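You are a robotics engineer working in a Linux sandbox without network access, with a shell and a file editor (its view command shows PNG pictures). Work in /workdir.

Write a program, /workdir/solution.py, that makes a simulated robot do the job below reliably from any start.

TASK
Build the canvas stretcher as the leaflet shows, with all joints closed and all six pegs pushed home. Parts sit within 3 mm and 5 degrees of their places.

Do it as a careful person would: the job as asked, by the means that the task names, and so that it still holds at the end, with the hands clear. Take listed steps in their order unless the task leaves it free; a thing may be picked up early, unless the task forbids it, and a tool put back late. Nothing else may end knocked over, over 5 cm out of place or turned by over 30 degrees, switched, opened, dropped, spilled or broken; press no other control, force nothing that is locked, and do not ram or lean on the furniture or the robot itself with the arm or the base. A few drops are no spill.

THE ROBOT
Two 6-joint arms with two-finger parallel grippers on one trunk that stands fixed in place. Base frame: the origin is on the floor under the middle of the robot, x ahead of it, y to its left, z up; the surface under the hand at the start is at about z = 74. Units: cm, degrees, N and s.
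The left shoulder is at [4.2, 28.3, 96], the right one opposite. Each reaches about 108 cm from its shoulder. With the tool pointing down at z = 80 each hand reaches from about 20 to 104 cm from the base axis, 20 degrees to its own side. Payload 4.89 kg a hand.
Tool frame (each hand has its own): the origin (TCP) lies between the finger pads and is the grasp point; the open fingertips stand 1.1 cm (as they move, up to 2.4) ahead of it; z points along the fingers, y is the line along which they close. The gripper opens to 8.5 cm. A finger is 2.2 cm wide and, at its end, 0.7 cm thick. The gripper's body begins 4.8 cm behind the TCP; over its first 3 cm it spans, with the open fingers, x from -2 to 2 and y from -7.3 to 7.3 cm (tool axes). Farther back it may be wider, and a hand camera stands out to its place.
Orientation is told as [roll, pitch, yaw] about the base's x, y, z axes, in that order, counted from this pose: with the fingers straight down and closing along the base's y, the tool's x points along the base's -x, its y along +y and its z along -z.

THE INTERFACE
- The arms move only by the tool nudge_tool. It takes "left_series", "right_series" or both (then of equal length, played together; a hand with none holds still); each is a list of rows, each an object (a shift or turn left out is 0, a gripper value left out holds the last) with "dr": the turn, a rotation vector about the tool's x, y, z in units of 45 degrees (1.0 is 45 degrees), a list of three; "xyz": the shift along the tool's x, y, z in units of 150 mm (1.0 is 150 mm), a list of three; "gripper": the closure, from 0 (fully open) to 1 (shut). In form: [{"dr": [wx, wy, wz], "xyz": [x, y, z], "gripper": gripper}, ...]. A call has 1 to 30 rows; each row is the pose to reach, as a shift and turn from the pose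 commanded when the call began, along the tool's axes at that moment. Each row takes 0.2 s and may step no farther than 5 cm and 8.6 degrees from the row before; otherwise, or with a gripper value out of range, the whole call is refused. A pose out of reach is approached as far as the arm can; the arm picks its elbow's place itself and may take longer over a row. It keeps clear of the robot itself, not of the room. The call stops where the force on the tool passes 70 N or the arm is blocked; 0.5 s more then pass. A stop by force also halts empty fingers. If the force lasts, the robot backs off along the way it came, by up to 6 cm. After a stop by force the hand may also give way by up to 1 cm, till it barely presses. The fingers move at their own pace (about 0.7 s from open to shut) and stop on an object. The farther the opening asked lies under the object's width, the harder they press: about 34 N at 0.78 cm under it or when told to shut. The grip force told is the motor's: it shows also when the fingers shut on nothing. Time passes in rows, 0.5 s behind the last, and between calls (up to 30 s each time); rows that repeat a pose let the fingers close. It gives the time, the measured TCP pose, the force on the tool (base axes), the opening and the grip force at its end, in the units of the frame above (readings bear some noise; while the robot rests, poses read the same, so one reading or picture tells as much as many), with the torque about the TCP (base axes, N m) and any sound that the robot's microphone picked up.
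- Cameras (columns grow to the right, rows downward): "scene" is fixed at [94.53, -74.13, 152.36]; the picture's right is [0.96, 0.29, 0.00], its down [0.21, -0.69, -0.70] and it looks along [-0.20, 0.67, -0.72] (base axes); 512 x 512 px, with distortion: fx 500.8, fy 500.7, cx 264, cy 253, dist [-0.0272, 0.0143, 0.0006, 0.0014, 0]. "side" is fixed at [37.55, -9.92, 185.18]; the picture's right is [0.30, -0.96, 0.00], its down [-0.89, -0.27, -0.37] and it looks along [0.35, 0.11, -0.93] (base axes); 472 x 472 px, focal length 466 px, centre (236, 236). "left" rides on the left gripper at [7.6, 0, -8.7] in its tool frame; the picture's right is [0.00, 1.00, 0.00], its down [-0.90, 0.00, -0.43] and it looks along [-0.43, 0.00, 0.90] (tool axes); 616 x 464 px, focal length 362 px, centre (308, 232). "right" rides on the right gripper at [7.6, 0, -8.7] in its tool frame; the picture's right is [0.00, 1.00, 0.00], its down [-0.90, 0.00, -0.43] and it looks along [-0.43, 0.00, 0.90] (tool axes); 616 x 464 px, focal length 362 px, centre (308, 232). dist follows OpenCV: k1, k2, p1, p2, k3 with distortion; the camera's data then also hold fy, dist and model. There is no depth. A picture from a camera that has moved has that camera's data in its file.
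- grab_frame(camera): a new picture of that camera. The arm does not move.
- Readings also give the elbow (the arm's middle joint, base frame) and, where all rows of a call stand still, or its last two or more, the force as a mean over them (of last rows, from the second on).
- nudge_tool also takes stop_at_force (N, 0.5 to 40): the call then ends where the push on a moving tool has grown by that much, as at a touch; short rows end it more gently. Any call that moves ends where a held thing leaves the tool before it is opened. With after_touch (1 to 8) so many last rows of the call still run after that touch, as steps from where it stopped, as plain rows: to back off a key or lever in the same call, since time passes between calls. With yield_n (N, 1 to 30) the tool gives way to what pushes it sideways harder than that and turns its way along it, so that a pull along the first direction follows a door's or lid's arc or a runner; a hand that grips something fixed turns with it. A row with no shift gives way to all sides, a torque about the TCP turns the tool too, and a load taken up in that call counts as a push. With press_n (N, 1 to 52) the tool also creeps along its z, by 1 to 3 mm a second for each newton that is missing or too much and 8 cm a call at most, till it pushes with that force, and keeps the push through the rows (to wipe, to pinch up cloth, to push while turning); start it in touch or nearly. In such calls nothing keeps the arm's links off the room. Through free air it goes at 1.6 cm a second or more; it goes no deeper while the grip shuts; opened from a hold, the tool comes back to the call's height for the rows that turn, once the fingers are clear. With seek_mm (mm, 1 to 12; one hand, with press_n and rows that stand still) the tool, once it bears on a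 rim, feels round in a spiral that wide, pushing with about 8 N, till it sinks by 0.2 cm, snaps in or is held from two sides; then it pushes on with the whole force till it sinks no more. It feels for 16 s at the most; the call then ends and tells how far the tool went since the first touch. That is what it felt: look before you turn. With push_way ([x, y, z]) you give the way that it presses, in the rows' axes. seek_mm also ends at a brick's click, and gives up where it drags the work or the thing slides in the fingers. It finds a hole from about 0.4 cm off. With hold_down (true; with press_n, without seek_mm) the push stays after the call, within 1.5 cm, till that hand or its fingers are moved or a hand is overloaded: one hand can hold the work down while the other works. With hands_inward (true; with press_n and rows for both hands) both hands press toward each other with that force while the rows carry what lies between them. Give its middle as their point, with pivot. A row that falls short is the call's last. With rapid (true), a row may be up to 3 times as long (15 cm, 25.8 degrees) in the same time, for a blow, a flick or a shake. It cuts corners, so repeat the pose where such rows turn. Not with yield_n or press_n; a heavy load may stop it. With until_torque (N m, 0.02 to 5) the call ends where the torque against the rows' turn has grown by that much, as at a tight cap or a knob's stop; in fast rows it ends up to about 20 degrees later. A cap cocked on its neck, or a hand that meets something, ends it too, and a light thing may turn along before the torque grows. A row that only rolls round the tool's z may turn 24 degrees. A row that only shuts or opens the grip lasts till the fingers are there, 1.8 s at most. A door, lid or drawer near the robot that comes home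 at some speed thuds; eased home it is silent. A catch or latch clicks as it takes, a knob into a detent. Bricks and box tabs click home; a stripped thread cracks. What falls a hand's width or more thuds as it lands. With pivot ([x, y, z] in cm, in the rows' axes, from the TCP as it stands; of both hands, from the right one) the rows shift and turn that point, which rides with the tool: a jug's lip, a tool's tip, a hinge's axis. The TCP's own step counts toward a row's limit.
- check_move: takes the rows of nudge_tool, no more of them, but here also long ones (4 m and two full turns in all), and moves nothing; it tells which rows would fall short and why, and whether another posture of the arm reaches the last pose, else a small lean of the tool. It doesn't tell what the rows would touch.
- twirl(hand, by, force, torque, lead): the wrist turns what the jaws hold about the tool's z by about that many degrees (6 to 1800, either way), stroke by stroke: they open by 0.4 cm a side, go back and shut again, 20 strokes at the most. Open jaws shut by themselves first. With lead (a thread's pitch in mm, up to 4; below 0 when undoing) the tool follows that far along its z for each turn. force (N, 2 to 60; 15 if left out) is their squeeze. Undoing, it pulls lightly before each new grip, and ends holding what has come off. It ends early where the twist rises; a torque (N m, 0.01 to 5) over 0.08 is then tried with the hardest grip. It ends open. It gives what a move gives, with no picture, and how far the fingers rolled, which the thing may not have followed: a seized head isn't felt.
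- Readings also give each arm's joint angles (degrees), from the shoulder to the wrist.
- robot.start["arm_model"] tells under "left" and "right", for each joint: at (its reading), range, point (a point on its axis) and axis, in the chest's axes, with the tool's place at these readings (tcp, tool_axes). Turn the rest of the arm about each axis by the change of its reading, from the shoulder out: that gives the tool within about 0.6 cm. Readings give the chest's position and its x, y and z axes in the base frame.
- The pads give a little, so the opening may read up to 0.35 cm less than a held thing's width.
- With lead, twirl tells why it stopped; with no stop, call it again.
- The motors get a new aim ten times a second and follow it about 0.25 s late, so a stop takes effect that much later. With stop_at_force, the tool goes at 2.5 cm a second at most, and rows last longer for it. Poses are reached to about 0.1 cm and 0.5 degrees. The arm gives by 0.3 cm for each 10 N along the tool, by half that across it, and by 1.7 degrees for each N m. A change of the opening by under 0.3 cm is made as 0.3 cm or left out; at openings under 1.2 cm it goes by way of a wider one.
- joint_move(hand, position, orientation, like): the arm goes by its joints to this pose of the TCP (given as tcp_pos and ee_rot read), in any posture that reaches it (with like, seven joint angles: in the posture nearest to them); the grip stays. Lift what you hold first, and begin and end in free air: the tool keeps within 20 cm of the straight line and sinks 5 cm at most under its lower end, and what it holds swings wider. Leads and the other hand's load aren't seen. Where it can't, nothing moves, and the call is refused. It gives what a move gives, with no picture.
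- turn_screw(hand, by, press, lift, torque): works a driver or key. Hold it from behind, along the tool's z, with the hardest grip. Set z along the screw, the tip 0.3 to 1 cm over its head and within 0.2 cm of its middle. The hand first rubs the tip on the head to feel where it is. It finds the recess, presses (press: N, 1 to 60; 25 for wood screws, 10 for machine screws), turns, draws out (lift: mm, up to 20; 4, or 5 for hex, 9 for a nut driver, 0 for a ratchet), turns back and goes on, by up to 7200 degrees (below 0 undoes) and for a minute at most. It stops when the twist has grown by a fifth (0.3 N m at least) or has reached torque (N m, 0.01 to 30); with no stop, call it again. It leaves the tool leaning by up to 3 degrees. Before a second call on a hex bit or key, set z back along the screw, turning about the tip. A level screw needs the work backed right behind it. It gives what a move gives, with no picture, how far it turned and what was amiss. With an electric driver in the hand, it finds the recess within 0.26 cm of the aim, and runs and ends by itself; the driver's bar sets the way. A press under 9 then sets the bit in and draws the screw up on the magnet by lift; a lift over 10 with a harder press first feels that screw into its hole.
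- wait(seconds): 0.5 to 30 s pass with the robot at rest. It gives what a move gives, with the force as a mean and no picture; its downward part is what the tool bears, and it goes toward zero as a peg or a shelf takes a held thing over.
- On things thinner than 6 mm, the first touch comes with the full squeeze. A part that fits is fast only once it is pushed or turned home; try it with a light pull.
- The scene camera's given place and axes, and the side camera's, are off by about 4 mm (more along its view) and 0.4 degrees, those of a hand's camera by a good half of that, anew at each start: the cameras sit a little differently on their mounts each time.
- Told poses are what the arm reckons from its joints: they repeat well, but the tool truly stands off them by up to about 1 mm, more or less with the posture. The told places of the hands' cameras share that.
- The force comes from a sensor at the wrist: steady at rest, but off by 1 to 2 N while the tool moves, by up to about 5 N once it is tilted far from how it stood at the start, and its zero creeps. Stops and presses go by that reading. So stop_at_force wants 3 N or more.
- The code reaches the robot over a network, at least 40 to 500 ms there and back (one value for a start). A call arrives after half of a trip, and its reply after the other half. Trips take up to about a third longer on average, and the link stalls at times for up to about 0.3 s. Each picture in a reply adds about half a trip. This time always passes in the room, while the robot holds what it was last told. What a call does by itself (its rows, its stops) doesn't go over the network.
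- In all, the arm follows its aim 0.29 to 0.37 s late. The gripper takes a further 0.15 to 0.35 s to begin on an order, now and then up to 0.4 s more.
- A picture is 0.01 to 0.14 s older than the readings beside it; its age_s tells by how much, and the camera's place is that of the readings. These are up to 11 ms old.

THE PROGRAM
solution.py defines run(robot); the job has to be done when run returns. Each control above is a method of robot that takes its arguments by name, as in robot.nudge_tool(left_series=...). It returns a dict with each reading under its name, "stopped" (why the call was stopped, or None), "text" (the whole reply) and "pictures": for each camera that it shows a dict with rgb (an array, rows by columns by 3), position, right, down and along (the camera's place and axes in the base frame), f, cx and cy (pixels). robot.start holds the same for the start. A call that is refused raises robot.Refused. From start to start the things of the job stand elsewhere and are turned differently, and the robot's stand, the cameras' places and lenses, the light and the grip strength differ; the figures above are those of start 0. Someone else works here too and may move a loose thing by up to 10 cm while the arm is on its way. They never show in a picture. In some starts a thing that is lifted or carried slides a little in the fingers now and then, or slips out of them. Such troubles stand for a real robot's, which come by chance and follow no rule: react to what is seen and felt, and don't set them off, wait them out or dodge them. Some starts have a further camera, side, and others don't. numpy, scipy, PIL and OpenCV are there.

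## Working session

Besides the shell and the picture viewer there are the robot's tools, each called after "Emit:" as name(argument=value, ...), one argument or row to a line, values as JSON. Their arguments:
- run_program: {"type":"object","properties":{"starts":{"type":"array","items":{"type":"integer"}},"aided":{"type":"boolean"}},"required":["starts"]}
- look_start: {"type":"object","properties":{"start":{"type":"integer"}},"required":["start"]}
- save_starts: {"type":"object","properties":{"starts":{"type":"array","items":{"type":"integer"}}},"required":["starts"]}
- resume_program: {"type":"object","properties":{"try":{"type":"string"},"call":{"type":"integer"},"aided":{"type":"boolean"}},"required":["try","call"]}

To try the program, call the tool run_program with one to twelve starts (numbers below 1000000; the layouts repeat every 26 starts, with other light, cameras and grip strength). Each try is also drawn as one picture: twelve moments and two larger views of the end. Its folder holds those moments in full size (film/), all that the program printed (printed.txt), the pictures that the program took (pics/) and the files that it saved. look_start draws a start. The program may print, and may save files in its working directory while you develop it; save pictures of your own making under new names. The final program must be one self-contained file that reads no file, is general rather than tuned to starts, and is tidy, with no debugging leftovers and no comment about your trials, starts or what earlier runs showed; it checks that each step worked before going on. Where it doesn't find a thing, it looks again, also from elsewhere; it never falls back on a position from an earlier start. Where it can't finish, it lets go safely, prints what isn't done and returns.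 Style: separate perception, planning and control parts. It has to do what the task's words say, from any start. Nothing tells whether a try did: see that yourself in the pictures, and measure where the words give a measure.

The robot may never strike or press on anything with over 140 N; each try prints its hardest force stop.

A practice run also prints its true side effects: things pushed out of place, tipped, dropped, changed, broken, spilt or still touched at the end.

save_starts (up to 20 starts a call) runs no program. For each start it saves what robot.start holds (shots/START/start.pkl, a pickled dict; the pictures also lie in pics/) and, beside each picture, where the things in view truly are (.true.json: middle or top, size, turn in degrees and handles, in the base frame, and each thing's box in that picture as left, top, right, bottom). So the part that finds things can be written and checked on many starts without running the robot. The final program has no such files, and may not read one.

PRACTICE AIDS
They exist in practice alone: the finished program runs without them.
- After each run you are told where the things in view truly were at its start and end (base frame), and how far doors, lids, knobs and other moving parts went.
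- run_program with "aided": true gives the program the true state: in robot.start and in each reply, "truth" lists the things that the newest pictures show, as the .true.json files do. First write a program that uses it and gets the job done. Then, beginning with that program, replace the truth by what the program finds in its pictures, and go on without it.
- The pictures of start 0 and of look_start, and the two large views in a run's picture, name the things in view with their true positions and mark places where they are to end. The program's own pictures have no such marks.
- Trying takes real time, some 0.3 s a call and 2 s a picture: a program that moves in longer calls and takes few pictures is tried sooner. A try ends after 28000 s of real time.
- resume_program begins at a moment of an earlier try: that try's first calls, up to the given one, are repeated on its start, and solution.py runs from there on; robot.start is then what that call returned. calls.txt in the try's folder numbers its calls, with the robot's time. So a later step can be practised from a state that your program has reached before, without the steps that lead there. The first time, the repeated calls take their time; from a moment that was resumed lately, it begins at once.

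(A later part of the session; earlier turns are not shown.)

```bash
cd /workdir; cat src/80_job.py
```

```text
# ======================================================================================
# Control: the steps of the leaflet
# ======================================================================================

ANYWHERE = (0, -1.5, 1.5, -3, 3, -4.5, 4.5, -6, 6)
SET_DEPTH = 1.3


class Job:
    """Looks at how far the work has come, does the next step, and starts over after any trouble."""

    def __init__(self, robot):
        self.worker = Worker(robot)
        self.pressed = set()
        self.tight, self.shoves = False, 0
        self.mishaps = []

    @property
    def scene(self):
        return self.worker.scene

    @property
    def planner(self):
        return self.worker.planner

    @property
    def outward(self):
        """The sign of the site's x that leads away from the robot."""
        return 1 if self.scene.site[:3, 0] @ self.scene.rack.middle > 0 else -1

    def run(self):
        """Works until nothing is left to do; the longer there is no headway, the more the plans vary."""
        worker = self.worker
        worker.set_up()
        stale, best, idle, setbacks = True, -1, 0, 0
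        while idle < 45 and setbacks < 12:
            idle += 1
            try:
                if stale:
                    worker.survey()
                    stale = False
                if not self.next_step():
                    return
                score = Progress(self.scene).score() + len(self.pressed)
                if score > best:
                    best, idle, setbacks = score, 0, 0
            except FAULTS as trouble:
                print(f"Looking again: {trouble}")
                stale, setbacks = True, setbacks + 1
                worker.recover()
            self.planner.variety = float(np.clip(max(setbacks - 1, (idle - 12) / 3), 0, 3))
        raise Trouble("the work makes no headway")

    def left_to_do(self):
        if self.scene is None or not self.scene.bars:
            return "everything"
        state = Progress(self.scene)
        steps = [(len(state.shorts) < 3, f"{3 - len(state.shorts)} short bars to join"),
                 (not state.second_within(0.5, 0.25), "the second long bar to join"),
                 (len(self.pressed) < 6, f"{6 - len(self.pressed)} pegs to push home")]
        return ", ".join(step for due, step in steps if due) or "the last check"

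    def next_step(self):
        """Does the step that is due. False when none is left."""
        state = Progress(self.scene)
        uppermost = max(self.scene.bars, key=lambda bar: bar.middle[2])
        if uppermost.middle[2] > BAR_Z + 0.3:
            self.park(uppermost)
        elif not self.tidy_pegs(state.stray_pegs()):
            if self.tight and state.second_within(0.5, 0.3):
                return self.next_peg(state)
            self.next_bar(state)
        return True

    # ---- things that cannot be taken as they lie

    def attempt(self, way, thing):
        """Tries a way of handling a thing. Where that ends in trouble, the thing's place is kept in mind."""
        self.mishaps.append(thing.middle)
        done = way(thing)
        self.mishaps.pop()
        return done

    def is_stubborn(self, thing):
        return sum(np.linalg.norm(thing.middle - place) < 1.5 for place in self.mishaps) > 1

    def nudge(self, thing):
        """Moves a thing a little way along with the fingertips."""
        planner, length = self.planner, 3.0 if thing.shape is PEG else 6.0
        strokes = (planner.stroke(arm, thing, planner.open_ways(arm, thing), length) for arm in self.worker.arms)
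        stroke = next(filter(None, strokes), None)
        if stroke is None:
            return False
        self.mishaps = [thing.middle]
        self.worker.draw_along(stroke)
        self.worker.survey()
        return True

    def clear_round(self, thing):
        """Moves away a loose bar that lies close to a thing."""
        body = carry(thing.pose, body_points(thing.shape))
        near = sorted((room(body, [bar], 4.0), i) for i, bar in enumerate(self.scene.bars)
                      if bar is not thing and not self.scene.is_joined(bar))
        return any(self.move_bar(bar, self.worker.arms, lambda: self.planner.bar_places(bar, shunned=thing))
                   for bar in (self.scene.bars[i] for gap, i in near if gap < 4.0))

    # ---- bars

    def move_bar(self, bar, arms, goals):
        def plan():
            if self.scene.is_joined(bar):
                raise Trouble(f"a {bar.shape.name} is joined to another and cannot be lifted")
            free = [(cost, goal) for cost, goal in goals() if self.planner.fits(bar, goal)]
            options = (self.planner.transfer(arm, bar, bar_grasps(bar, ANYWHERE), free) for arm in arms)
            return next((option for option in options if option), None)
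        if self.is_stubborn(bar) and not self.scene.is_joined(bar) and self.nudge(bar):
            return True
        return self.attempt(lambda thing: self.worker.relocate(thing, plan), bar)

    def park(self, bar):
        """Moves a bar out of the building zone, or else takes a step toward getting hold of it."""
        moved = self.move_bar(bar, self.worker.arms, lambda: self.planner.bar_places(bar))
        if not (moved or self.clear_round(bar) or self.nudge(bar)):
            raise Trouble(f"a {bar.shape.name} is in the way and cannot be moved")

    def bring(self, bar, goal):
        """Carries a bar to a pose, or one stage nearer to where the building hand can take it."""
        worker = self.worker
        if self.move_bar(bar, [worker.builder], lambda: [(0.0, goal), (0.0, goal @ flat_pose(0, 0, 0, 180))]):
            return
        if not self.move_bar(bar, worker.arms[::-1], lambda: self.planner.bar_places(bar, worker.builder)):
            self.park(bar)

    def next_bar(self, state):
        scene, site, out = self.scene, self.scene.site, self.outward
        if state.second_within(0.6, ENTRY - 0.3):
            return self.join_second()
        slot = next((slot for slot in (out, 0, -out) if slot not in state.shorts), None)
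        offset = -out * MORTISE_PITCH / 2 if slot == out and -out not in state.shorts else 0.0
        seat = site @ flat_pose(offset, BAR_WIDTH / 2 + 0.03, BAR_Z)
        off = to_twist(inverse(seat) @ state.frame)
        seated = is_flat(state.first) and abs(off[0]) < 1.0 and abs(off[1]) + 0.1 * abs(off[5]) < 0.25

        if slot is None:
            due, staged = state.second, state.frame @ flat_pose(0, 2 * TENON_HOLE + ENTRY + 1.5, 0)
        else:
            staged = state.slot_pose(slot, ENTRY + 1.5)
            due = min(state.loose_shorts, key=lambda bar: np.linalg.norm(bar.middle - staged[:3, 3]))
        for bar in state.loose_shorts + [state.second]:
            in_zone = scene.on_site(carry(bar.pose, bar.shape.corners))[:, 1].min() < BUILDING_ZONE
            if in_zone and not (seated and bar is due) and not scene.is_joined(bar):
                return self.park(bar)
        if not seated:
            return self.seat_first(state, seat)
        if any(state.gap(joined) > 0.3 and self.close_gap(state, joined) for joined in state.shorts):
            return
        ready = state.second_within(2.0, ENTRY + 3.0) if slot is None else near_pose(due, staged, 2.0, 8)
        if not ready:
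            return self.bring(due, staged)
        return self.join_second() if slot is None else self.join_short(due, slot)

    def slide(self, bar, offsets, goal):
        """Plans a grip for sliding a bar along the board."""
        return self.planner.transfer(self.worker.builder, bar, bar_grasps(bar, offsets), [(0.0, goal)], sliding=True)

    def seat_first(self, state, seat):
        """Lays the first long bar, with any short bars that are in it, against the rack."""
        worker, arm, bar = self.worker, self.worker.builder, state.first
        beside = seat @ flat_pose(0, 3.0, 0)
        if not state.shorts and not near_pose(bar, beside, 4.0, 10):
            return self.bring(bar, beside)
        worker.inspect(arm, bar, heading(state.frame[:3, 0]) - 90)
        with contextlib.suppress(Trouble):
            worker.refit([arm.view()], self.scene.rack)
        state = Progress(self.scene)
        bar.pose = state.frame
        seat = self.scene.site @ flat_pose(self.scene.on_site(seat[:3, 3])[0], BAR_WIDTH / 2 + 0.03, BAR_Z)
        transfer = self.slide(bar, (0, -4, 4, -6.5, 6.5, -9, 9, -11.5, 11.5, -13, 13), seat)
        if transfer is None and 0 in state.shorts:
            middle = state.shorts[0]
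            transfer = self.slide(middle, (0, -3, 3), seat @ inverse(state.frame) @ middle.pose)
        if transfer is None:
            transfer = self.slide(bar, (0, -4, 4, -6.5, 6.5, -9, 9), seat @ flat_pose(0, 3.0, 0))
        if transfer is None:
            raise Trouble("the first long bar cannot be slid to the rack")
        worker.take(transfer)
        riders = [(thing, inverse(transfer.thing.pose) @ thing.pose) for thing in [bar, *state.shorts.values()]]
        tool = transfer.goal @ inverse(worker.held)
        along = (tool[:3, 3] - arm.aim[:3, 3]) @ seat[:3, 0]
        if state.shorts and abs(along) > 1.0:
            # A dragged short bar trails askew in its mortise; going too far and back sets it square.
            arm.feel(shifted(tool, 0.3 * np.sign(along) * seat[:3, 0]), 10, 0.2)
        arm.feel(tool, 10, 0.2)
        worker.release()
        base = transfer.thing.pose
        for thing, place in riders:
            thing.pose = base @ place
        self.review()

    def review(self):
        """Looks at the work from above and updates the bars that are part of it."""
        worker, state = self.worker, Progress(self.scene)
        yaw = heading(state.frame[:3, 0])
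        views = [worker.look(worker.builder, carry(state.frame, (0, 7, 0)), 29, yaw + 90, -8)]
        if state.shorts:
            views.append(worker.look(worker.builder, carry(state.frame, (0, 16, 0)), 29, yaw - 90, -8))
        bars = [state.first, *state.shorts.values()] + ([state.second] if state.second_within(3.0, 8.0) else [])
        worker.refit(views, self.scene.rack, *bars)
        worker.refit(views, *bars, reaches=(0.2, 0.1))
        worker.expect(*views)
        return Progress(self.scene)

    def line_up(self, bar, partner, wanted):
        """Steers the held bar, by pictures, to the pose that `wanted()` gives."""
        worker, arm = self.worker, self.worker.builder
        for _ in range(5):
            bar.pose = arm.pose @ worker.held
            view = arm.view()
            shown = [bar, partner] if self.scene.in_sight([partner], view) else [bar]
            worker.refit([view], *shown, reaches=(0.3, 0.15, 0.1), spread=ONLY_SHIFTED * (1, 1, 1, 1, 1, 0.5))
            worker.held = inverse(arm.pose) @ bar.pose
            error = to_twist(inverse(wanted()) @ bar.pose)
            across, along = (error[1], error[0]) if bar.shape is SHORT else error[:2]
            across += np.radians(error[5]) * TENON_TIP * (bar.shape is SHORT)
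            if abs(across) < 0.035 and abs(along) < 0.12 and abs(error[5]) < 0.25:
                return
            if arm.feel(wanted() @ inverse(bar.pose) @ arm.aim, 6, 0.15):
                raise Trouble(f"a {bar.shape.name} met something while being lined up")

    def grip_short(self, state, bar, slot):
        """Plans a grip on a short bar from which the hand's camera sees its tenon go into a mortise."""
        toward = -state.frame[:3, 1]
        bar.pose = facing(bar, toward)
        grasps = [grasp for grasp in bar_grasps(bar, (6.5, 5.5)) if grasp.tool[:3, 0] @ toward > 0]
        return self.planner.transfer(self.worker.builder, bar, grasps, [(0.0, state.slot_pose(slot))], sliding=True)

    def close_gap(self, state, slot):
        """Pushes a short bar that stands out of its mortise back in. False if there is no way."""
        bar = state.shorts[slot]
        if self.grip_short(state, bar, slot):
            self.join_short(bar, slot)
            return True
        stroke = self.planner.stroke(self.worker.builder, bar, [-state.frame[:3, 1]], state.gap(slot))
        if stroke is not None:
            self.worker.draw_along(stroke)
            self.review()
        return stroke is not None

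    def join_short(self, bar, slot):
        """Pushes a short bar's tenon into a mortise of the first long bar."""
        worker, arm, state = self.worker, self.worker.builder, Progress(self.scene)
        first, toward = state.first, -state.frame[:3, 1]
        view = worker.look(arm, carry(state.slot_pose(slot), (3, 0, 0)), 23, heading(toward) + 180, -8)
        worker.refit([view], bar, first, reaches=COARSE)
        worker.expect(view)
        state = Progress(self.scene)
        transfer = self.grip_short(state, bar, slot)
        if transfer is None:
            raise Trouble("a short bar cannot be gripped before its mortise")
        worker.take(transfer)
        if slot not in state.shorts:
            self.line_up(bar, first, lambda: Progress(self.scene).slot_pose(slot, ENTRY + 0.35))
        home = Progress(self.scene).slot_pose(slot, -0.04)
        arm.feel(shifted(arm.aim, ((home[:3, 3] - bar.middle) @ toward) * toward), 6, 0.08)
        worker.release()
        view = worker.look(arm, carry(state.slot_pose(slot), (3, 0, 0)), 23, heading(toward) + 180, -8)
        worker.refit([view], bar, first, reaches=COARSE)
        worker.expect(view)

    def join_second(self):
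        """Sets the three free tenons in line and pushes the second long bar onto them."""
        worker, arm = self.worker, self.worker.builder
        state = self.review()
        if not state.second_within(0.6, ENTRY - 0.3):
            across, far = state.tips()[:, 0], self.outward
            if abs(across[1 + far]) > 0.15 and self.swing_short(state, far, -across[1 + far]):
                return
            for slot in (0, -far):
                off = across[1 + far] - across[1 + slot]
                if abs(off) > 0.1 and self.swing_short(state, slot, off):
                    return
        bar, middle, frame = state.second, state.shorts[0], state.frame
        bar.pose, middle.pose = facing(bar, frame[:3, 0]), facing(middle, frame[:3, 1])
        home = frame @ flat_pose(0, 2 * TENON_HOLE, 0)
        out = self.outward
        grasps = [g for g in bar_grasps(bar, (-4 * out, -5 * out)) if g.tool[:3, 0] @ frame[:3, 0] * out > 0]
        grasps += [g._replace(cost=g.cost + 2) for g in bar_grasps(bar, (4 * out, 5 * out))
                   if g.tool[:3, 0] @ frame[:3, 0] * out < 0]
        transfer = self.planner.transfer(arm, bar, grasps, [(0.0, home)], sliding=True)
        if transfer is None:
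            raise Trouble("the second long bar cannot be gripped before the tenons")
        worker.take(transfer)
        if not state.second_within(0.6, ENTRY - 0.3):
            across, along = (state.tips() - state.tips()[1]).T
            offset = flat_pose((across.max() + across.min()) / 2, BAR_WIDTH / 2 + 0.4 + along.max(), 0)
            self.line_up(bar, middle, lambda: make_pose(carry(middle.pose, (TENON_TIP, 0, 0)), frame[:3, :3]) @ offset)
            if arm.feel(shifted(arm.aim, -(1.3 + along.max()) * frame[:3, 1]), 5, 0.06):
                worker.release()
                raise Trouble("the second long bar did not go onto the tenons")
        bar.pose = arm.pose @ worker.held
        arm.feel(shifted(arm.aim, (home[:3, 3] - 0.3 * frame[:3, 1] - bar.middle) * (1, 1, 0)), 6, 0.06)
        worker.release()
        self.shoves += 1
        self.tight = self.review().second_within(0.5, 0.12 if self.shoves < 3 else 0.25)

    def swing_short(self, state, slot, by):
        """Swings a short bar in its mortise so that its free tip moves across."""
        worker, arm, bar = self.worker, self.worker.builder, state.shorts[slot]
        bar.pose = facing(bar, state.frame[:3, 1])
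        root = make_pose((-TENON_HOLE, 0, 0))
        goal = bar.pose @ root @ flat_pose(0, 0, 0, -np.degrees(by / (TENON_HOLE + TENON_TIP))) @ inverse(root)
        transfer = self.slide(bar, (5.5, 4, 2), goal)
        if transfer is None:
            return False
        worker.take(transfer)
        arm.feel(goal @ inverse(bar.pose) @ arm.aim, 8, 0.05)
        worker.release()
        return True

    # ---- pegs

    def tidy_pegs(self, pegs):
        """Stands one of the pegs beside the rack, or takes a step toward that. False if nothing can be done."""
        pegs = sorted(pegs, key=self.awkwardness)
        ways = (self.stand_peg, self.lay_out_peg, self.clear_round, self.nudge)
        options = [(self.nudge, peg) for peg in pegs if self.is_stubborn(peg)] + list(itertools.product(ways, pegs))
        return any(self.attempt(way, peg) for way, peg in options)

    def awkwardness(self, peg):
        free = room(peg.middle[None], self.scene.things(peg, self.scene.rack))
        return 4 * (slope(peg.pose[:3, 2]) > 20) - free + 3 * self.planner.whim()

    def stand_peg(self, peg):
        """Moves a peg that stands on its tip, or lies, to where it waits upright."""
        def plan():
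            lean = slope(peg.pose[:3, 2])
            grasps = head_grasps(peg) if lean < 70 else raising_grasps(peg) if lean < 110 else ()
            return self.planner.transfer(self.worker.builder, peg, grasps, upright_poses(self.planner.waiting_places(peg)))
        return self.worker.relocate(peg, plan)

    def lay_out_peg(self, peg):
        """Moves a peg to an open place from which it can be stood in the rack."""
        def plan():
            lean, builder = slope(peg.pose[:3, 2]), self.worker.builder
            if lean < 70:
                grasps, goals = list(head_grasps(peg)), upright_poses(self.planner.peg_places(builder, peg))[::8]
            elif lean < 110:
                grasps, goals = list(lifting_grasps(peg)), self.planner.lying_places(builder, peg)
            else:
                grasps = list(shank_grasps(peg))
                goals = [(cost, pose) for cost, lying in self.planner.lying_places(builder, peg) for pose in toppling_poses(lying)]
            options = (self.planner.transfer(arm, peg, grasps, goals) for arm in self.worker.arms)
            return next((option for option in options if option), None)
        return self.worker.relocate(peg, plan)

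    def next_peg(self, state):
        """Sets or presses the next peg of the frame. False when all six are home."""
        for name, bar, hole in state.peg_holes():
            peg = self.scene.peg_in(hole)
            if peg is None:
                self.pressed.discard(name)
                spare = sorted(state.spare_pegs(), key=self.awkwardness)
                if not (any(self.set_peg(peg, bar, hole) for peg in spare) or self.tidy_pegs(spare)):
                    raise Trouble("no peg can be brought to the next hole")
                return True
            if name not in self.pressed:
                self.press_peg(name, bar, peg)
                return True
        if not self.review().second_within(0.5, 0.25):
            raise Trouble("the joints are not seen to be closed")
        return False

    def set_peg(self, peg, bar, hole):
        """Brings a standing peg into a hole of a long bar. False if it has no way there."""
        worker, arm = self.worker, self.worker.builder

        def plan():
            grasps = head_grasps(peg) if slope(peg.pose[:3, 2]) < 10 else ()
            return self.planner.transfer(arm, peg, grasps, upright_poses([(0.0, hole - SET_DEPTH * UP)]))
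        transfer = worker.fetch(peg, plan)
        if transfer is not None:
            self.insert_peg(transfer, bar)
        return transfer is not None

    def insert_peg(self, transfer, bar):
        """Guides the held peg's tip into a hole and lets go of it there."""
        worker, (arm, peg, _, goal) = self.worker, transfer
        index = int(np.argmin(np.linalg.norm(bar.holes - goal[:3, 3], axis=1)))
        for aside in (0.0, 0.0, 0.2, -0.2):
            worker.lift_to(goal)
            view = arm.view()
            peg.pose = arm.pose @ worker.held
            worker.refit_together(view, bar, self.scene.solids(bar, self.scene.rack))
            hole = bar.holes[index] + aside * level(tool_yaw(arm.pose))
            tool = worker.upright_tool(view, hole - SET_DEPTH * UP)
            goal = tool @ worker.held
            if arm.feel(shifted(tool, (SET_DEPTH + 0.6) * UP), 6, 0.4):
                raise Trouble("a peg met something above its hole")
            arm.settle(shifted(tool, (SET_DEPTH + 0.4) * UP), worker.held[:3, 3], 0.02)
            arm.feel(tool, 8, 0.08)
            if hole[2] - (arm.pose @ worker.held)[2, 3] > 0.4:
                worker.release()
                peg.pose = peg_pose(bar.holes[index] + PEG_HEAD / 2 * UP, UP)
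                return
        raise Trouble("a peg does not go into its hole")

    def press_peg(self, name, bar, peg):
        """Presses a peg home with the shut fingertips."""
        worker, arm = self.worker, self.worker.builder
        hole = min(bar.holes, key=lambda hole: np.linalg.norm(hole - peg.middle))
        options = []
        for yaw, tilt in itertools.product(range(0, 360, 15), (0, -12, 12, -24, 24, -36, 36)):
            axes = tool_pose((0, 0, 0), yaw, tilt)[:3, :3]
            tool = by_fingertips(hole + PEG_HEAD * UP, axes, 0.0, -1.1 * np.sign(tilt and axes[2, 0]))
            cost = abs(tilt) / 6 + abs(arm.reach.roll(tool) - arm.reach.roll(arm.pose)) / 100
            if arm.reach.reaches(shifted(tool, 4 * UP)):
                options.append((cost + self.planner.hand_cost(arm, tool, (0.0,), [peg]), tool))
        cost, tool = min(options, key=lambda option: option[0], default=(np.inf, None))
        if cost == np.inf:
            raise Trouble("a peg cannot be reached to press it")
        worker.travel(arm, shifted(tool, 2.0 * UP), opening=0.0)
        arm.grip(0.0)
        arm.settle(shifted(tool, 2.0 * UP), (0, 0, 2.4), 0.05)
        if not arm.feel(shifted(tool, -0.7 * UP), 5, 0.15):
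            raise Trouble("no peg is felt where one was set")
        proud = arm.press(48)[2, 3] - tool[2, 3]
        arm.move(shifted(arm.aim, 3.5 * UP), stride=0.8)
        if proud > 0.2:
            self.tight = False
            raise Trouble(f"a peg still stands {proud:.1f} cm proud")
        self.pressed.add(name)


def run(robot):
    job = Job(robot)
    try:
        job.run()
        print("The stretcher is built: all joints are closed and all six pegs are home.")
    except FAULTS as fault:
        print(f"Stopped: {fault}. Not done: {job.left_to_do()}.")
        job.worker.recover()
    job.worker.withdraw()
```

```bash
cd /workdir; cat src/70_worker.py
```

```text
# ======================================================================================
# Control: looking, taking and putting down
# ======================================================================================

class Worker:
    """Uses one arm at a time to look at things and to move them."""

    def __init__(self, robot):
        self.station = Station(robot)
        self.scene = self.planner = self.builder = self.helper = None
        self.active = None
        self.resting = set()
        self.load = self.held = None

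    @property
    def arms(self):
        return [arm for arm in (self.builder, self.helper) if arm.mount.calibrated]

    # ---- moving through free air

    def travel(self, arm, *goals, opening=None):
        """Goes up until hand and load are above everything, then to the goals, keeping above it."""
        self.take_turn(arm)
        self._fly(arm, goals, opening)

    def _fly(self, arm, goals, opening=None):
        body = np.r_[hand_points(0.0), hand_points(OPEN)]
        floor, stride, swing = TABLE_Z + 7, 4.0, 8.0
        if self.scene is not None:
            floor = self.planner.safe_height()
        if self.load is not None:
            thing = self.load.thing
            body = np.r_[hand_points(round(self.load.grasp.width, 1)), carry(self.held, thing.shape.corners)]
            floor, stride, swing = self.planner.safe_height(thing) + 0.7 * (thing.shape is not PEG), 2.5, 6.0

        def raised(pose):
            return shifted(pose, max(0.0, floor - carry(pose, body)[:, 2].min()) * UP)

        if raised(arm.aim)[2, 3] > arm.aim[2, 3] + 0.5:
            arm.move(raised(arm.aim), stride=1.5)
        way = [arm.aim]
        for goal in goals:
            way += [raised(pose) for pose in arm.reach.between(way[-1], raised(goal), stride, swing)]
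        if goals:
            arm.move(*way[1:], opening=opening, stride=4.8, swing=8.4)

    def take_turn(self, arm):
        """Makes an arm the working one, after drawing the other back."""
        for other in self.station.arms.values():
            if other is not arm and self.scene is not None:
                self.rest(other)
        self.resting.discard(arm)
        self.active = arm

    def rest(self, arm):
        if arm not in self.resting:
            self.active = arm
            self._fly(arm, [shifted(arm.aim, max(0.0, 90 - arm.aim[2, 3]) * UP), self.planner.resting_pose(arm)])
            self.resting.add(arm)

    # ---- looking

    def set_up(self):
        """Finds the rack, picks the arm that builds there, and measures its camera."""
        for rack in self._rack_candidates():
            arms = sorted(self.station.arms.values(), key=lambda arm: np.linalg.norm(arm.reach.base - rack.middle))
            arm = arms[0]
            yaw = tool_yaw(arm.reach.with_roll(rack.middle, -UP, 0.0))
            self.travel(arm, within_reach(arm, sighting(arm, rack.middle, 34, yaw))[0], opening=OPEN)
            view = arm.view()
            score, rack = find_rack(view)
            if score > 0.2:
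                rack = laid_flat(fit_thing(rack, [view], reaches=COARSE)[0])
                self.builder, self.helper = arms
                self.scene = Scene(Thing(RACK, toward_board(rack, view)))
                self.planner = Planner(self.scene)
                if self.calibrate(arm, self.scene.rack):
                    return
                self.scene = self.planner = None
        raise Trouble("the peg rack was not found")

    def _rack_candidates(self):
        """Likely places of the rack: first from the start's pictures, then from a sweep of each hand."""
        station = self.station
        pictures = station.robot.start["pictures"]
        views = [View(pictures[name], station.gains[name]) for name in pictures if name not in station.arms]
        views += [arm.view(pictures[name]) for name, arm in station.arms.items()]
        doubtful = []
        for view in views:
            score, rack = find_rack(view)
            if score > 0.4:
                yield rack
            elif score > 0.15:
                doubtful.append((score, rack))
        yield from (rack for _, rack in sorted(doubtful, key=lambda pair: -pair[0]))
        for arm in station.arms.values():
            for more in (0, -15, 15):
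                place = arm.reach.base + 66 * level(arm.first_heading + more) + 14 * UP
                self.travel(arm, arm.reach.with_roll(place, -UP, 0.0), opening=OPEN)
                score, rack = find_rack(arm.view())
                if score > 0.15:
                    yield rack

    def calibrate(self, arm, target):
        views = []
        for pose in calibration_poses(arm, target.middle):
            self.travel(arm, pose, opening=OPEN)
            views.append(arm.view())
        fitted, share = calibrate_mount(arm.mount, views, target, self.scene.things(target))
        arm.mount.calibrated = share > 0.65
        if arm.mount.calibrated:
            target.pose = laid_flat(fitted).pose
        else:
            arm.mount.correction = np.eye(4)
        return arm.mount.calibrated

    def survey(self):
        """Looks over the whole board and finds every part anew."""
        scene, views = self.scene, {self.builder: [], self.helper: []}
        for arm, pose in self.planner.survey_poses(self.builder, self.helper):
            self.travel(arm, pose, opening=OPEN)
            views[arm].append(arm.view())
        every = views[self.builder] + views[self.helper]
        scene.rack.pose = track_rack(scene.rack, views[self.builder], scene.things(scene.rack)).pose
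        found = find_bars(every, scene.board)
        if min(score for score, _ in found) < 0.5:
            raise Trouble("not all five bars were found")
        scene.bars = [bar for _, bar in found]
        scene.pegs = find_pegs(every, scene.board, [scene.board] + scene.solids())
        if views[self.helper] and not self.helper.mount.calibrated:
            targets = sorted(scene.bars, key=lambda bar: abs(scene.on_site(bar.middle)[0]) / 4
                             - min(8.0, self.helper.reach.spare(tool_pose(bar.middle + 12 * UP, 0))))
            any(self.calibrate(self.helper, bar) for bar in targets[:2])
        for bar in scene.bars:
            fits = [scene.fit_bar(bar, near) for arm in views
                    if (near := [view for view in views[arm] if 0 < view.depth(bar.middle) < 50])]
            if fits:
                scene.place(bar, max(fits, key=lambda fit: fit[1] * fit[2])[0].pose)
        scene.pegs = find_pegs(every, scene.board, [scene.board] + scene.solids())

    def look(self, arm, point, distance, yaw, row=-8.0, avoid=None):
        pose = self.planner.viewpoint(arm, point, distance, yaw, row, avoid)
        if pose is None:
            raise Trouble(f"the {arm.name} hand cannot get a view of {np.round(point, 1)}")
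        self.travel(arm, pose, opening=OPEN)
        return arm.view()

    def expect(self, *views):
        if not all(self.scene.agrees_with(view, 1 + self.planner.variety) for view in views):
            raise Trouble("things are not where they were")

    def refit(self, views, *things, reaches=(0.8, 0.4, 0.2, 0.1), spread=ON_LEVEL):
        """Updates things that lie flat from new views."""
        for thing in things:
            fitted, share, hits = self.scene.fit_flat(thing, views, reaches, spread)
            if share < 0.5 or hits < 12:
                raise Trouble(f"a {thing.shape.name} is not seen where it should be")
            self.scene.place(thing, laid_flat(fitted).pose)

    def refit_together(self, view, thing, riders):
        """Updates things that are fixed to each other from a view that may show only some of them."""
        if not self.scene.in_sight([thing, *riders], view):
            return
        fitted, share, hits = fit_thing(thing, [view], self.scene.things(), ONLY_SHIFTED, (0.8, 0.4, 0.2, 0.1), riders)
        if share < 0.5 or hits < 12:
            raise Trouble(f"a {thing.shape.name} is not seen where it should be")
        motion = fitted.pose @ inverse(thing.pose)
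        for member in (thing, *riders):
            member.pose = laid_flat(Thing(member.shape, motion @ member.pose)).pose

    def inspect(self, arm, thing, yaw):
        """Takes a close look at a bar or a peg and updates its pose."""
        scene = self.scene
        if thing.shape is PEG:
            views = [self.look(arm, thing.middle, 18, yaw, 5)]
            views.append(self.look(arm, thing.middle, 18, yaw, 5, views[0].pose[:3, 3]))
            _, guesses = match_pegs(thing.head, views, [scene.board] + scene.solids(), [p for p in scene.pegs if p is not thing])
            guess = min(guesses, key=lambda peg: np.linalg.norm(peg.head - thing.head), default=None)
            fitted, share, _ = fit_peg(guess, views, scene.things(thing)) if guess else (None, 0.0, 0)
        else:
            distance = 27 if thing.shape is LONG else 23
            views = [self.look(arm, thing.middle, distance, yaw, -3)]
            fitted, share, _ = scene.fit_bar(thing, views)
            if share < 0.75 or not is_flat(fitted):
                views.append(self.look(arm, thing.middle, distance, yaw, -3, views[0].pose[:3, 3]))
                fitted, share, _ = scene.fit_bar(thing, views)
        if share < 0.5:
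            raise Trouble(f"a {thing.shape.name} is not seen where it should be")
        scene.place(thing, fitted.pose)
        self.expect(views[-1])

    # ---- taking and putting down

    def take(self, transfer):
        """Closes the hand on a thing where it lies."""
        arm, thing, grasp, _ = transfer
        above = shifted(grasp.tool, 2.5 * rising_way(grasp.tool))
        self.travel(arm, above, opening=grasp.opening)
        arm.settle(shifted(above, (arm.aim[2, 3] - above[2, 3]) * UP), (0, 0, 2), 0.08)
        if arm.feel(above, 8, 0.5) or arm.feel(grasp.tool, 8):
            raise Trouble(f"the fingers met something on their way to a {thing.shape.name}")
        arm.settle(grasp.tool, (0, 0, 2), 0.06)
        arm.grip(max(0.0, grasp.width - 1.2))
        if not -0.45 < arm.opening - grasp.width < 0.2:
            raise Trouble(f"the grip on a {thing.shape.name} failed")
        self.load, self.held = transfer, grasp.held

    def lift_to(self, goal):
        """Carries the load to above a pose, turning a bar where it has room to turn."""
        arm, tool = self.load.arm, goal @ inverse(self.held)
        if self.load.thing.shape is PEG:
            return self.travel(arm, tool)
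        start, site = arm.aim, self.scene.site
        body = carry(self.held, self.load.thing.shape.corners)

        def inward(pose):
            return shifted(pose, -max(0.0, self.scene.on_site(pose[:3, 3])[0]) * site[:3, 0])

        def cost(way):
            poses = [p for a, b in zip([start] + way, way) for p in arm.reach.between(a, b, 5.0, 15.0)]
            return max(self.planner.trespass(carry(shifted(p, 4 * UP), body)) for p in poses) + 0.01 * len(poses)

        self.travel(arm, *min(([tool], [inward(start), inward(tool), tool]), key=cost))

    def put_down(self, goal):
        """Carries the load to a pose, lowers it until it is borne, and lets go."""
        self.lift_to(goal)
        arm, tool = self.load.arm, goal @ inverse(self.held)
        arm.settle(shifted(tool, (arm.aim[2, 3] - tool[2, 3]) * UP), self.held[:3, 3], 0.1)
        arm.feel(tool, 10)
        early = arm.pose[2, 3] - tool[2, 3]
        self.release()
        if early > 1.0:
            raise Trouble("the load met something before it was down")

    def upright_tool(self, view, tip):
        """The tool pose that has the held peg, as a view shows it, upright with its tip at a place."""
        arm, peg, _, _ = self.load
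        peg.pose = fit_held_peg(Thing(PEG, arm.pose @ self.held), view).pose
        self.held = inverse(arm.pose) @ peg.pose
        righting = Rotation.align_vectors([UP], [peg.pose[:3, 2]])[0].as_matrix()
        return make_pose(tip, righting @ peg.pose[:3, :3]) @ inverse(self.held)

    def stand(self, goal):
        """Sets the held peg down on its tip, and sees that it stays there."""
        arm, peg, _, _ = self.load
        self.lift_to(goal)
        tool = self.upright_tool(arm.view(), goal[:3, 3])
        if arm.feel(shifted(tool, 0.7 * UP), 6, 0.4):
            raise Trouble("a peg met something above its place")
        arm.settle(shifted(tool, 0.5 * UP), self.held[:3, 3], 0.05)
        arm.feel(shifted(tool, -0.08 * UP), 4, 0.06)
        self.release()
        peg.pose = make_pose((*peg.pose[:2, 3], goal[2, 3]))
        self.expect(arm.view())

    def set_down(self, goal):
        upright = self.load.thing.shape is PEG and slope(goal[:3, 2]) < 10
        (self.stand if upright else self.put_down)(goal)

    def release(self):
        arm, thing, grasp, _ = self.load
        thing.pose = arm.pose @ self.held
        if thing.shape is not PEG:
            thing.pose = laid_flat(thing).pose
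        self.load = None
        arm.grip(grasp.opening)
        arm.move(shifted(arm.aim, 2.5 * rising_way(arm.aim)), stride=0.8)

    def fetch(self, thing, plan):
        """Takes a thing as `plan()` says, which is asked again after a close look. Returns the transfer, or None."""
        transfer = plan()
        if transfer is not None:
            self.inspect(transfer.arm, thing, tool_yaw(transfer.grasp.tool))
            transfer = plan()
        if transfer is not None:
            self.take(transfer)
        return transfer

    def relocate(self, thing, plan):
        """Moves a thing as `plan()` says. False if it has no way."""
        transfer = self.fetch(thing, plan)
        if transfer is not None:
            self.set_down(transfer.goal)
        return transfer is not None

    def draw_along(self, stroke):
        """Lowers the fingertips, lets them bear lightly on whatever they meet, and moves them along."""
        arm, start, way, opening = stroke
        self.travel(arm, start, opening=opening)
        arm.grip(opening)
        arm.settle(shifted(start, (arm.aim[2, 3] - start[2, 3]) * UP), (0, 0, 2), 0.08)
        if arm.feel(start, 4, 0.2):
            arm.press(6)
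        arm.feel(shifted(arm.aim, way), 8, 0.12)
        arm.move(shifted(arm.aim, 4 * UP - 0.4 * way), stride=0.8)

    def recover(self):
        """After trouble: puts down whatever is still in the hand, lets go, and lifts the hand clear."""
        arm = self.active
        if arm is None:
            return
        with contextlib.suppress(*FAULTS):
            arm.grip(None)
            if self.load is not None and abs(arm.opening - self.load.grasp.width) < 0.6:
                self._set_back()
        self.load = None
        with contextlib.suppress(*FAULTS):
            arm.grip(min(OPEN, arm.opening + 1.0))
            self._fly(arm, [])

    def _set_back(self):
        """Returns a lifted load to where it was taken from."""
        arm, thing, grasp, _ = self.load
        if carry(arm.pose @ self.held, thing.shape.corners)[:, 2].min() > BOARD_Z + 0.5:
            self.set_down(grasp.tool @ grasp.held)

    def withdraw(self):
        for arm in self.station.arms.values() if self.planner is not None else ():
            with contextlib.suppress(*FAULTS):
                self.rest(arm)
```

```bash
cd /workdir; cat src/50_planner.py
```

```text
# ======================================================================================
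# Planning: grasps, places and viewpoints
# ======================================================================================

Grasp = namedtuple("Grasp", "cost tool held opening width")
Transfer = namedtuple("Transfer", "arm thing grasp goal")
Stroke = namedtuple("Stroke", "arm start way opening")

OPEN = 8.5
BUILDING_ZONE = 31.5


@functools.lru_cache(maxsize=None)
def hand_points(opening):
    """Points on the fingers, the gripper's body and the camera, in the tool frame."""
    boxes = [((-half, half), (side * y0, side * y1), (z0, z1), step) for side in (-1, 1)
             for (half, y0, y1, z0, z1), step in zip(finger_boxes(opening), (0.4, 0.55, 0.8, 0.8, 1.3, 1.3))]
    boxes += [((-3.5, 3.5), (-3.5, 3.5), (-20, -10), 1.8), ((-5.3, -3), (-2.5, 2.5), (-12, -8.3), 1.3),
              ((5, 8.4), (-2.5, 2.5), (-10.4, -8.0), 1.2), ((6, 9.8), (-2.5, 2.5), (-12.5, -10.2), 1.3)]
    points = []
    for *spans, step in boxes:
        grids = [np.linspace(a, b, int(np.ceil(abs(b - a) / step)) + 1) for a, b in spans]
        box = np.stack(np.meshgrid(*grids, indexing="ij"), -1)
        skin = np.ones(box.shape[:3], bool)
        skin[1:-1, 1:-1, 1:-1] = False
        points.append(box[skin])
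    return np.concatenate(points)


def body_points(shape):
    return np.r_[shape.corners, shape.edges[::2, 0]]


def room(points, things, enough=3.0):
    """The least distance from the points to the things, counted up to `enough`."""
    if len(points):
        columns = np.ascontiguousarray(points.T)
        low, high = columns.min(1), columns.max(1)
        for thing in things:
            least, most = thing.bounds
            if (least - high).max() < enough and (low - most).max() < enough:
                enough = min(enough, thing.distance(points).min())
    return enough


def by_fingertips(point, axes, width, corner=0.0):
    """The tool pose that brings the fingertips' middle, or a place `corner` along their x, to a point."""
    return make_pose(point - axes @ (corner, 0, tip_reach(width)), axes)


def bar_grasps(bar, offsets):
    """Grasps across a bar, at offsets from its middle of which the first is preferred.

    A bar that leans sideways can also be taken with upright fingers, from edge to edge.
    """
    frames = [(bar.pose, BAR_WIDTH, 0.0)]
    if abs(bar.pose[2, 1]) > 0.15:
        frames.append((flat_pose(*bar.middle, heading(bar.pose[:3, 0])), BAR_WIDTH + 0.35, 6.0))
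    for (frame, width, extra), offset, yaw, tilt, height, margin in itertools.product(
            frames, offsets, (0, 180), (0, -15, 15, -30, 30), (0.25, 0.6), (2.0, 1.0)):
        tips = np.array([offset, 0, height - BAR_THICK / 2 + 1.1 * abs(np.sin(np.radians(tilt)))])
        grip = by_fingertips(tips, tool_pose((0, 0, 0), yaw, tilt)[:3, :3], width)
        cost = extra + 0.3 * abs(offset - offsets[0]) + abs(tilt) / 15 + 4 * height + 1.2 * (margin < 2)
        yield Grasp(cost, frame @ grip, inverse(grip), width + margin, width)


def peg_grasp(peg, cost, point, axes, corner, width):
    tool = by_fingertips(point, axes, width, corner)
    return [Grasp(cost + extra, tool, inverse(tool) @ peg.pose, width + margin, width)
            for margin, extra in ((1.6, 0.0), (0.8, 1.5))]


def head_grasps(peg):
    """Grasps of a peg's head from its top, with the fingers ending short of the shank."""
    for yaw, tilt in itertools.product(range(0, 360, 15), (0, -12, 12, -24, 24, -36, 36)):
        axes = peg.pose[:3, :3] @ tool_pose((0, 0, 0), yaw, tilt)[:3, :3]
        sunk = 1.1 * (1 - abs(tilt) / 45) * np.tan(np.radians(abs(tilt)))
        corner = np.sign(axes[:, 0] @ -peg.pose[:3, 2]) * (1.1 - sunk / np.sin(np.radians(abs(tilt)))) if tilt else 0.0
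        point = carry(peg.pose, (0, 0, PEG_LENGTH - PEG_HEAD + 0.22 + sunk))
        yield from peg_grasp(peg, abs(tilt) / 10, point, axes, corner, 2 * PEG_RADIUS)


def raising_grasps(peg):
    """Slanted grasps of a lying peg's head, from which a quarter turn stands it upright."""
    for tilt, cost in ((50, 0.0), (45, 0.5)):
        axes = tool_pose((0, 0, 0), heading(peg.pose[:3, 2]), tilt)[:3, :3]
        point = carry(peg.pose, (0, 0, PEG_LENGTH - 0.35)) - (PEG_RADIUS - 0.17) * UP
        yield from peg_grasp(peg, cost, point, axes, -1.1 * np.sign(axes[2, 0]), 2 * PEG_RADIUS)


def lifting_grasps(peg):
    """Grasps from above of a lying peg, across its head or its shank, or from end to end."""
    along = heading(peg.pose[:3, 2])
    for yaw, tilt, corner in itertools.product((0, 180, 90, -90), (0, -15, 15, -30, 30), (0, -0.65, 0.65)):
        endwise = yaw % 180 != 0
        axes = tool_pose((0, 0, 0), along + yaw, tilt)[:3, :3]
        point = peg.middle if endwise else carry(peg.pose, (0, 0, PEG_LENGTH - PEG_HEAD / 2))
        point = point + (0.17 - PEG_RADIUS + 1.1 * abs(axes[2, 0]) + corner * axes[2, 0]) * UP
        if point[2] < peg.middle[2] - 0.2:
            yield from peg_grasp(peg, abs(tilt) / 10 + abs(corner) + 3 * endwise, point, axes, corner,
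                                 PEG_LENGTH if endwise else 2 * PEG_RADIUS)
        if not (endwise or tilt or corner):
            point = carry(peg.pose, (0, 0, 0.3)) - 0.5 * UP
            yield from peg_grasp(peg, 4.0, point, axes, 0.0, 2 * SHANK_RADIUS)


def shank_grasps(peg):
    """Grasps from above of a peg that stands on its head."""
    for yaw, tilt in itertools.product(range(0, 360, 15), (0, -20, 20)):
        axes = tool_pose((0, 0, 0), yaw, tilt)[:3, :3]
        point = carry(peg.pose, (0, 0, 1.35 - 1.1 * abs(axes[2, 0])))
        yield from peg_grasp(peg, abs(tilt) / 10, point, axes, 0.0, 2 * SHANK_RADIUS)


def upright_poses(places):
    """A peg standing with its tip at each of the (cost, point) places, under every turn."""
    return [(cost, flat_pose(*point, yaw)) for cost, point in places for yaw in range(0, 360, 15)]


def toppling_poses(lying):
    """A peg on the rim of its head, leaning so far that it will fall into a lying pose."""
    axis = -np.cos(np.radians(50)) * UP + np.sin(np.radians(50)) * lying[:3, 2]
    pose = peg_pose(Thing(PEG, lying).head + 0.16 * UP + 0.3 * lying[:3, 2], axis)
    return [pose @ flat_pose(0, 0, 0, spin) for spin in range(0, 360, 15)]


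def rising_way(tool):
    """The way straight up, kept between the finger pads."""
    return unit(UP - tool[2, 1] * tool[:3, 1])


def tool_yaw(tool):
    return heading(tool[:3, 1]) - 90


def sighting(arm, point, distance, yaw, tilt=0.0, row=-8.0):
    """The tool pose whose camera has a point at a distance, `row` degrees below the picture's middle."""
    tool = tool_pose((0, 0, 0), yaw, tilt)
    spot = distance * np.array([0, np.sin(np.radians(row)), np.cos(np.radians(row))])
    return shifted(tool, point - carry(tool @ arm.mount.told, spot))


def within_reach(arm, tool):
    """The pose, drawn into the arm's reach as far as it takes, and how far that is."""
    inward = level(heading(arm.reach.base - tool[:3, 3])) * np.sign(arm.reach.radius(tool[:3, 3]) - 50)
    for pull in range(0, 100):
        if arm.reach.spare(shifted(tool, pull * inward)) > 0.5:
            return shifted(tool, pull * inward), pull
    return tool, np.inf


def calibration_poses(arm, point):
    """Views of one point under many wrist turns and from several distances."""
    poses = []
    for roll, distance, row in ((-90, 25, -20), (-140, 19, -8), (-45, 19, -8), (0, 17, 5),
                                (45, 19, -8), (140, 19, -8), (90, 25, -20), (0, 28, 10)):
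        yaw = tool_yaw(arm.reach.with_roll(point, -UP, roll))
        poses.append(within_reach(arm, sighting(arm, point, distance, yaw, 0, row))[0])
    return [pose for pose in poses if arm.reach.reaches(pose)]


class Planner:
    """Chooses grasps, places and viewpoints that the arms reach without touching anything else."""

    def __init__(self, scene):
        self.scene = scene
        self.variety = 0.0
        self.dice = np.random.default_rng(0)

    def whim(self):
        """A random cost that makes plans differ from those that have failed."""
        return self.variety * self.dice.random()

    def trespass(self, points):
        """How far points reach into the space kept for the leaflet, or beyond the board's end."""
        x, y, z = self.scene.on_site(points).T
        leaflet = np.minimum(x - 20.0 - 0.45 * (z - TABLE_Z), np.minimum(y + 2, 104 - z))
        return max(0.0, leaflet.max(), y.max() - 88)

    def safe_height(self, *without):
        return 1.3 + max([RACK_Z + PEG_HEAD] + [thing.bounds[1][2] for thing in self.scene.things(*without)])

    def hand_cost(self, arm, tool, openings, without):
        """What speaks against having the hand at a pose; inf where it cannot be there."""
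        if not arm.reach.reaches(tool):
            return np.inf
        points = carry(tool, np.concatenate([hand_points(round(opening, 1)) for opening in openings]))
        low = points[points[:, 2] < self.safe_height() + 1.0]
        if len(low) and min(low[:, 2].min() - TABLE_Z, self.scene.board.distance(low).min()) < 0.1:
            return np.inf
        free = room(low, self.scene.things(*without), 1.0)
        if free < 0.14:
            return np.inf
        return (4 * (1 - free) + 3 * self.trespass(points) + max(0.0, 1.5 - arm.reach.spare(tool))
                + max(0.0, abs(arm.reach.roll(tool)) - 140) / 30)

    def standing_cost(self, arm, tool, openings, without):
        """The cost of coming down to a pose from above, and of having the hand there at these openings."""
        if not arm.reach.reaches(shifted(tool, 6 * UP)):
            return np.inf
        return self.hand_cost(arm, tool, openings, without)

    def fits(self, thing, pose):
        return room(carry(pose, body_points(thing.shape)), self.scene.things(thing), 1.0) > 0.3

    def usable(self, arm, thing, grasps, most=120):
        """The grasps that an arm can take, the best first."""
        found = []
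        grasps = [grasp._replace(cost=grasp.cost + self.whim()) for grasp in grasps]
        for grasp in sorted(grasps, key=lambda g: g.cost):
            if len(found) >= most and grasp.cost > found[most - 1].cost:
                break
            cost = self.standing_cost(arm, grasp.tool, (grasp.opening, grasp.width), [thing])
            if cost < np.inf:
                cost += abs(arm.reach.roll(grasp.tool) - arm.reach.roll(arm.pose)) / 150
                found = sorted(found + [grasp._replace(cost=grasp.cost + cost)], key=lambda g: g.cost)
        return found

    def transfer(self, arm, thing, grasps, goals, sliding=False):
        """The best pair of a grasp and one of the (cost, pose) goals, or None."""
        best, lowest = None, np.inf
        grasps, known = self.usable(arm, thing, grasps), {}
        for goal_cost, goal in sorted(((cost + self.whim(), goal) for cost, goal in goals), key=lambda goal: goal[0]):
            for grasp in grasps:
                if goal_cost + grasp.cost >= lowest:
                    break
                tool = goal @ inverse(grasp.held)
                key = (grasp.opening, *np.round(100 * tool[:3]).flat)
                if key not in known:
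                    known[key] = self.standing_cost(arm, tool, (grasp.opening, grasp.width), [thing])
                if goal_cost + grasp.cost + known[key] >= lowest:
                    continue
                turning = abs(arm.reach.roll(tool) - arm.reach.roll(grasp.tool))
                cost = goal_cost + grasp.cost + known[key] + turning / 100
                if sliding and cost < lowest:
                    way = arm.reach.between(grasp.tool, tool, 1.5, 10.0)
                    cost += max(self.hand_cost(arm, pose, (grasp.width,), [thing]) for pose in way)
                    cost += np.inf if turning > 120 else 0
                if cost < lowest:
                    best, lowest = Transfer(arm, thing, grasp, goal), cost
        return best

    def bar_places(self, bar, taker=None, shunned=None):
        """Free places for a bar as (cost, pose): where `taker` gets it, or out of the building zone."""
        places, others = [], self.scene.things(bar)
        for x, y, yaw in itertools.product(range(-12, 13, 3), range(8, 70, 2), (0, 45, 90, 135)):
            pose = self.scene.site @ flat_pose(x, y, BAR_Z, yaw)
            across, along, _ = self.scene.on_site(carry(pose, bar.shape.corners)).T
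            if across.max() > 17 or across.min() < -20 or along.max() > 78:
                continue
            if taker is None and along.min() < BUILDING_ZONE + 1:
                continue
            if taker is not None and taker.reach.spare(tool_pose(pose[:3, 3] + 8 * UP, 0)) < 1.5:
                continue
            body = carry(pose, body_points(bar.shape))
            free = room(body, others)
            if free > 1.2 and (shunned is None or room(body, [shunned], 5.0) > 4.5):
                cost = 1.5 * (3 - free) + np.linalg.norm(pose[:3, 3] - bar.middle) / 20 + max(0.0, -across.min() - 15) / 3
                cost += y / 10 if taker is None else 0
                places += [(cost, pose), (cost, pose @ flat_pose(0, 0, 0, 180))]
        return places

    def waiting_places(self, peg):
        """Places round the rack where a peg may stand until it is needed, as (cost, point)."""
        spots = [(side * x, y, across + along) for side in (-1, 1)
                 for x, across in ((10.4, 0.0), (12.4, 1.5), (14.4, 0.5)) for y, along in ((-4.8, 0.3), (-7.3, 1.5), (-9.8, 0.0))]
        spots += [(x, -10.5, 2.0) for x in (-7.0, -3.5, 0.0, 3.5, 7.0)]
        places = []
        for x, y, cost in spots:
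            point = carry(self.scene.site, (x, y, BOARD_Z))
            free = room(point[None] + 1.7 * UP, self.scene.things(peg, self.scene.rack))
            if free > 1.9 and np.linalg.norm(point - peg.middle) > 2:
                places.append((cost + 2 * (3 - free) + np.linalg.norm(point - peg.middle) / 40, point))
        return places

    def peg_places(self, arm, peg):
        """Open places on the board as (cost, point), well within an arm's reach."""
        places, others = [], self.scene.things(peg)
        for x, y in itertools.product(range(-9, 10, 3), range(5, 68, 3)):
            point = carry(self.scene.site, (x, y, BOARD_Z))
            free = room(point[None] + UP, others, 6.0)
            if free > 2.8 and arm.reach.spare(tool_pose(point + 10 * UP, 0)) > 1 and np.linalg.norm(point - peg.middle) > 2:
                places.append((6 - free + abs(x) / 6 + np.linalg.norm(point - peg.middle) / 25, point))
        return sorted(places, key=lambda place: place[0])[:25]

    def lying_places(self, arm, peg):
        """Poses in which a peg lies in the open so that the arm can raise it, as (cost, pose)."""
        places = []
        for (cost, point), yaw in itertools.product(self.peg_places(arm, peg), (-110, -80, -55, 55, 80, 110)):
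            lying = Thing(PEG, peg_pose(point + PEG_RADIUS * UP, -level(heading(point - arm.reach.base) + yaw)))
            raising = min(self.standing_cost(arm, grasp.tool, (grasp.opening,), [peg]) + grasp.cost
                          for grasp in raising_grasps(lying))
            if raising < np.inf:
                places.append((cost + raising, lying.pose))
        return sorted(places, key=lambda place: place[0])[:40]

    def open_ways(self, arm, thing):
        """Level directions that lead a thing toward open space within an arm's reach, the best first."""
        scene, options = self.scene, []
        body = carry(thing.pose, body_points(thing.shape))
        walls = scene.things(thing) + [scene.board] * bool(thing.middle[2] < BOARD_Z + 0.55)
        limit = max(14.0, abs(scene.on_site(thing.middle)[0]) + (1 if thing.shape is PEG else -1))

        def stretch(point):
            return max(0.0, -arm.reach.spare(tool_pose(point + 8 * UP, 0)))

        for yaw in range(0, 360, 15 if thing.shape is PEG else 180):
            along = level(heading(thing.pose[:3, 1]) + yaw)
            ahead = thing.middle + 5 * along
            free = [room(body + step * along, walls) for step in (1.5, 3.0, 4.5)]
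            if abs(scene.on_site(ahead)[0]) < limit and free[0] > -0.2 and stretch(ahead) < stretch(thing.middle) + 2:
                options.append((self.whim() + stretch(ahead) / 2 - 2 * np.mean(free), along))
        return [along for _, along in sorted(options, key=lambda option: option[0])]

    def stroke(self, arm, thing, ways, length):
        """A stroke of the fingertips that moves a thing by a length along one of the ways, or None.

        The fingertips push from behind the thing, or, where they cannot get there, bear on its top.
        They are spread for a bar's side, and shut for its end or for a peg.
        """
        is_peg = thing.shape is PEG
        moved = [thing] + [peg for peg in self.scene.pegs if np.linalg.norm(peg.middle - thing.middle) < 2.5]
        body, centre = carry(thing.pose, body_points(thing.shape)), thing.head if is_peg else thing.middle
        for on_top, along in itertools.product((False, True), ways):
            if on_top and is_peg and abs(along @ thing.pose[:3, 2]) > 0.5:
                continue
            broadside = not is_peg and abs(along @ thing.pose[:3, 0]) < 0.5
            opening, spins, aside = (5.0, (0, 180), 2.0) if broadside else (0.0, (0, 180, 90, -90), 0.5)
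            gap = 0.0 if on_top else 1.7 - ((body - centre) @ along).min()
            height = thing.bounds[1][2] - 0.4 if on_top else max(thing.bounds[0][2], thing.middle[2] - 0.8) + 0.2
            way = (length + 1.1 * (not on_top)) * along
            for tilt, spin, side in itertools.product((0, -20, 20, -33, 33), spins, (0, -aside, aside)):
                axes = tool_pose((0, 0, 0), heading(along) + spin, tilt)[:3, :3]
                point = centre * (1, 1, 0) - gap * along + side * cross(UP, along) + height * UP
                start = by_fingertips(point, axes, opening, -1.1 * np.sign(tilt and axes[2, 0]))
                checks = [(start, moved * on_top), (shifted(start, way / 2), moved), (shifted(start, way), moved)]
                if all(self.standing_cost(arm, pose, (opening,), without) < np.inf for pose, without in checks):
                    return Stroke(arm, start, way, opening)
        return None

    def viewpoint(self, arm, point, distance, yaw, row=-8.0, avoid=None):
        """The reachable pose nearest to the wanted sighting of a point, or None.

        With `avoid`, a camera place, the point is to be seen from quite another side.
        """
        options = []
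        for turned, tilt, lower, farther in itertools.product(
                range(-180, 180, 30), (0, -15, 15, -30, 30), (0, 10), (0, 5)):
            tool = sighting(arm, point, distance + farther, yaw + turned, tilt, row + lower)
            cost = abs(turned) / 60 + abs(tilt) / 8 + lower / 5 + farther / 4
            if avoid is not None:
                apart = unit(carry(tool, arm.mount.told[:3, 3]) - point) @ unit(avoid - point)
                cost += max(0.0, 35 - np.degrees(np.arccos(np.clip(apart, -1, 1)))) / 2
            options.append((cost, tool))
        best, lowest, floor = None, np.inf, self.safe_height()
        for cost, tool in sorted(options, key=lambda option: option[0]):
            if cost >= lowest:
                break
            points = carry(tool, hand_points(OPEN))
            if arm.reach.reaches(tool) and points[:, 2].min() > floor:
                cost += 3 * self.trespass(points)
                if cost < lowest:
                    best, lowest = tool, cost
        return best

    def survey_poses(self, builder, helper):
        """Views from high above that cover the board twice over, as (arm, pose)."""
        site, views = self.scene.site, []
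        for y, way in ((-3, -90), (11, -90), (24, -90), (37, -90), (14, 90), (30, 90), (42, 90), (54, 90), (66, 90), (58, -90)):
            point = carry(site, (0, y, BAR_Z)) + self.variety * self.dice.uniform(-1, 0, 3)
            yaw = heading(site[:3, 0]) + way
            options = [(arm, *within_reach(arm, sighting(arm, point, 35, yaw, 0, -12))) for arm in (builder, helper)]
            arm, pose, _ = min(options, key=lambda option: option[2] + 3 * (option[0] is helper))
            if arm.reach.reaches(pose):
                views.append((arm, pose))
        return sorted(views, key=lambda view: view[0] is builder)

    def resting_pose(self, arm):
        """A pose drawn back toward the shoulder, as far from the board's middle as the room allows."""
        poses = [arm.reach.with_roll(arm.reach.base + 31 * level(arm.first_heading + more) + 14 * UP, -UP, 0.0)
                 for more in arm.reach.side * np.arange(0, 26, 5)]
        roomy = [pose for pose in poses if -25 < self.scene.on_site(pose[:3, 3])[1] < 78]
        return (roomy or poses[:1])[-1]
```

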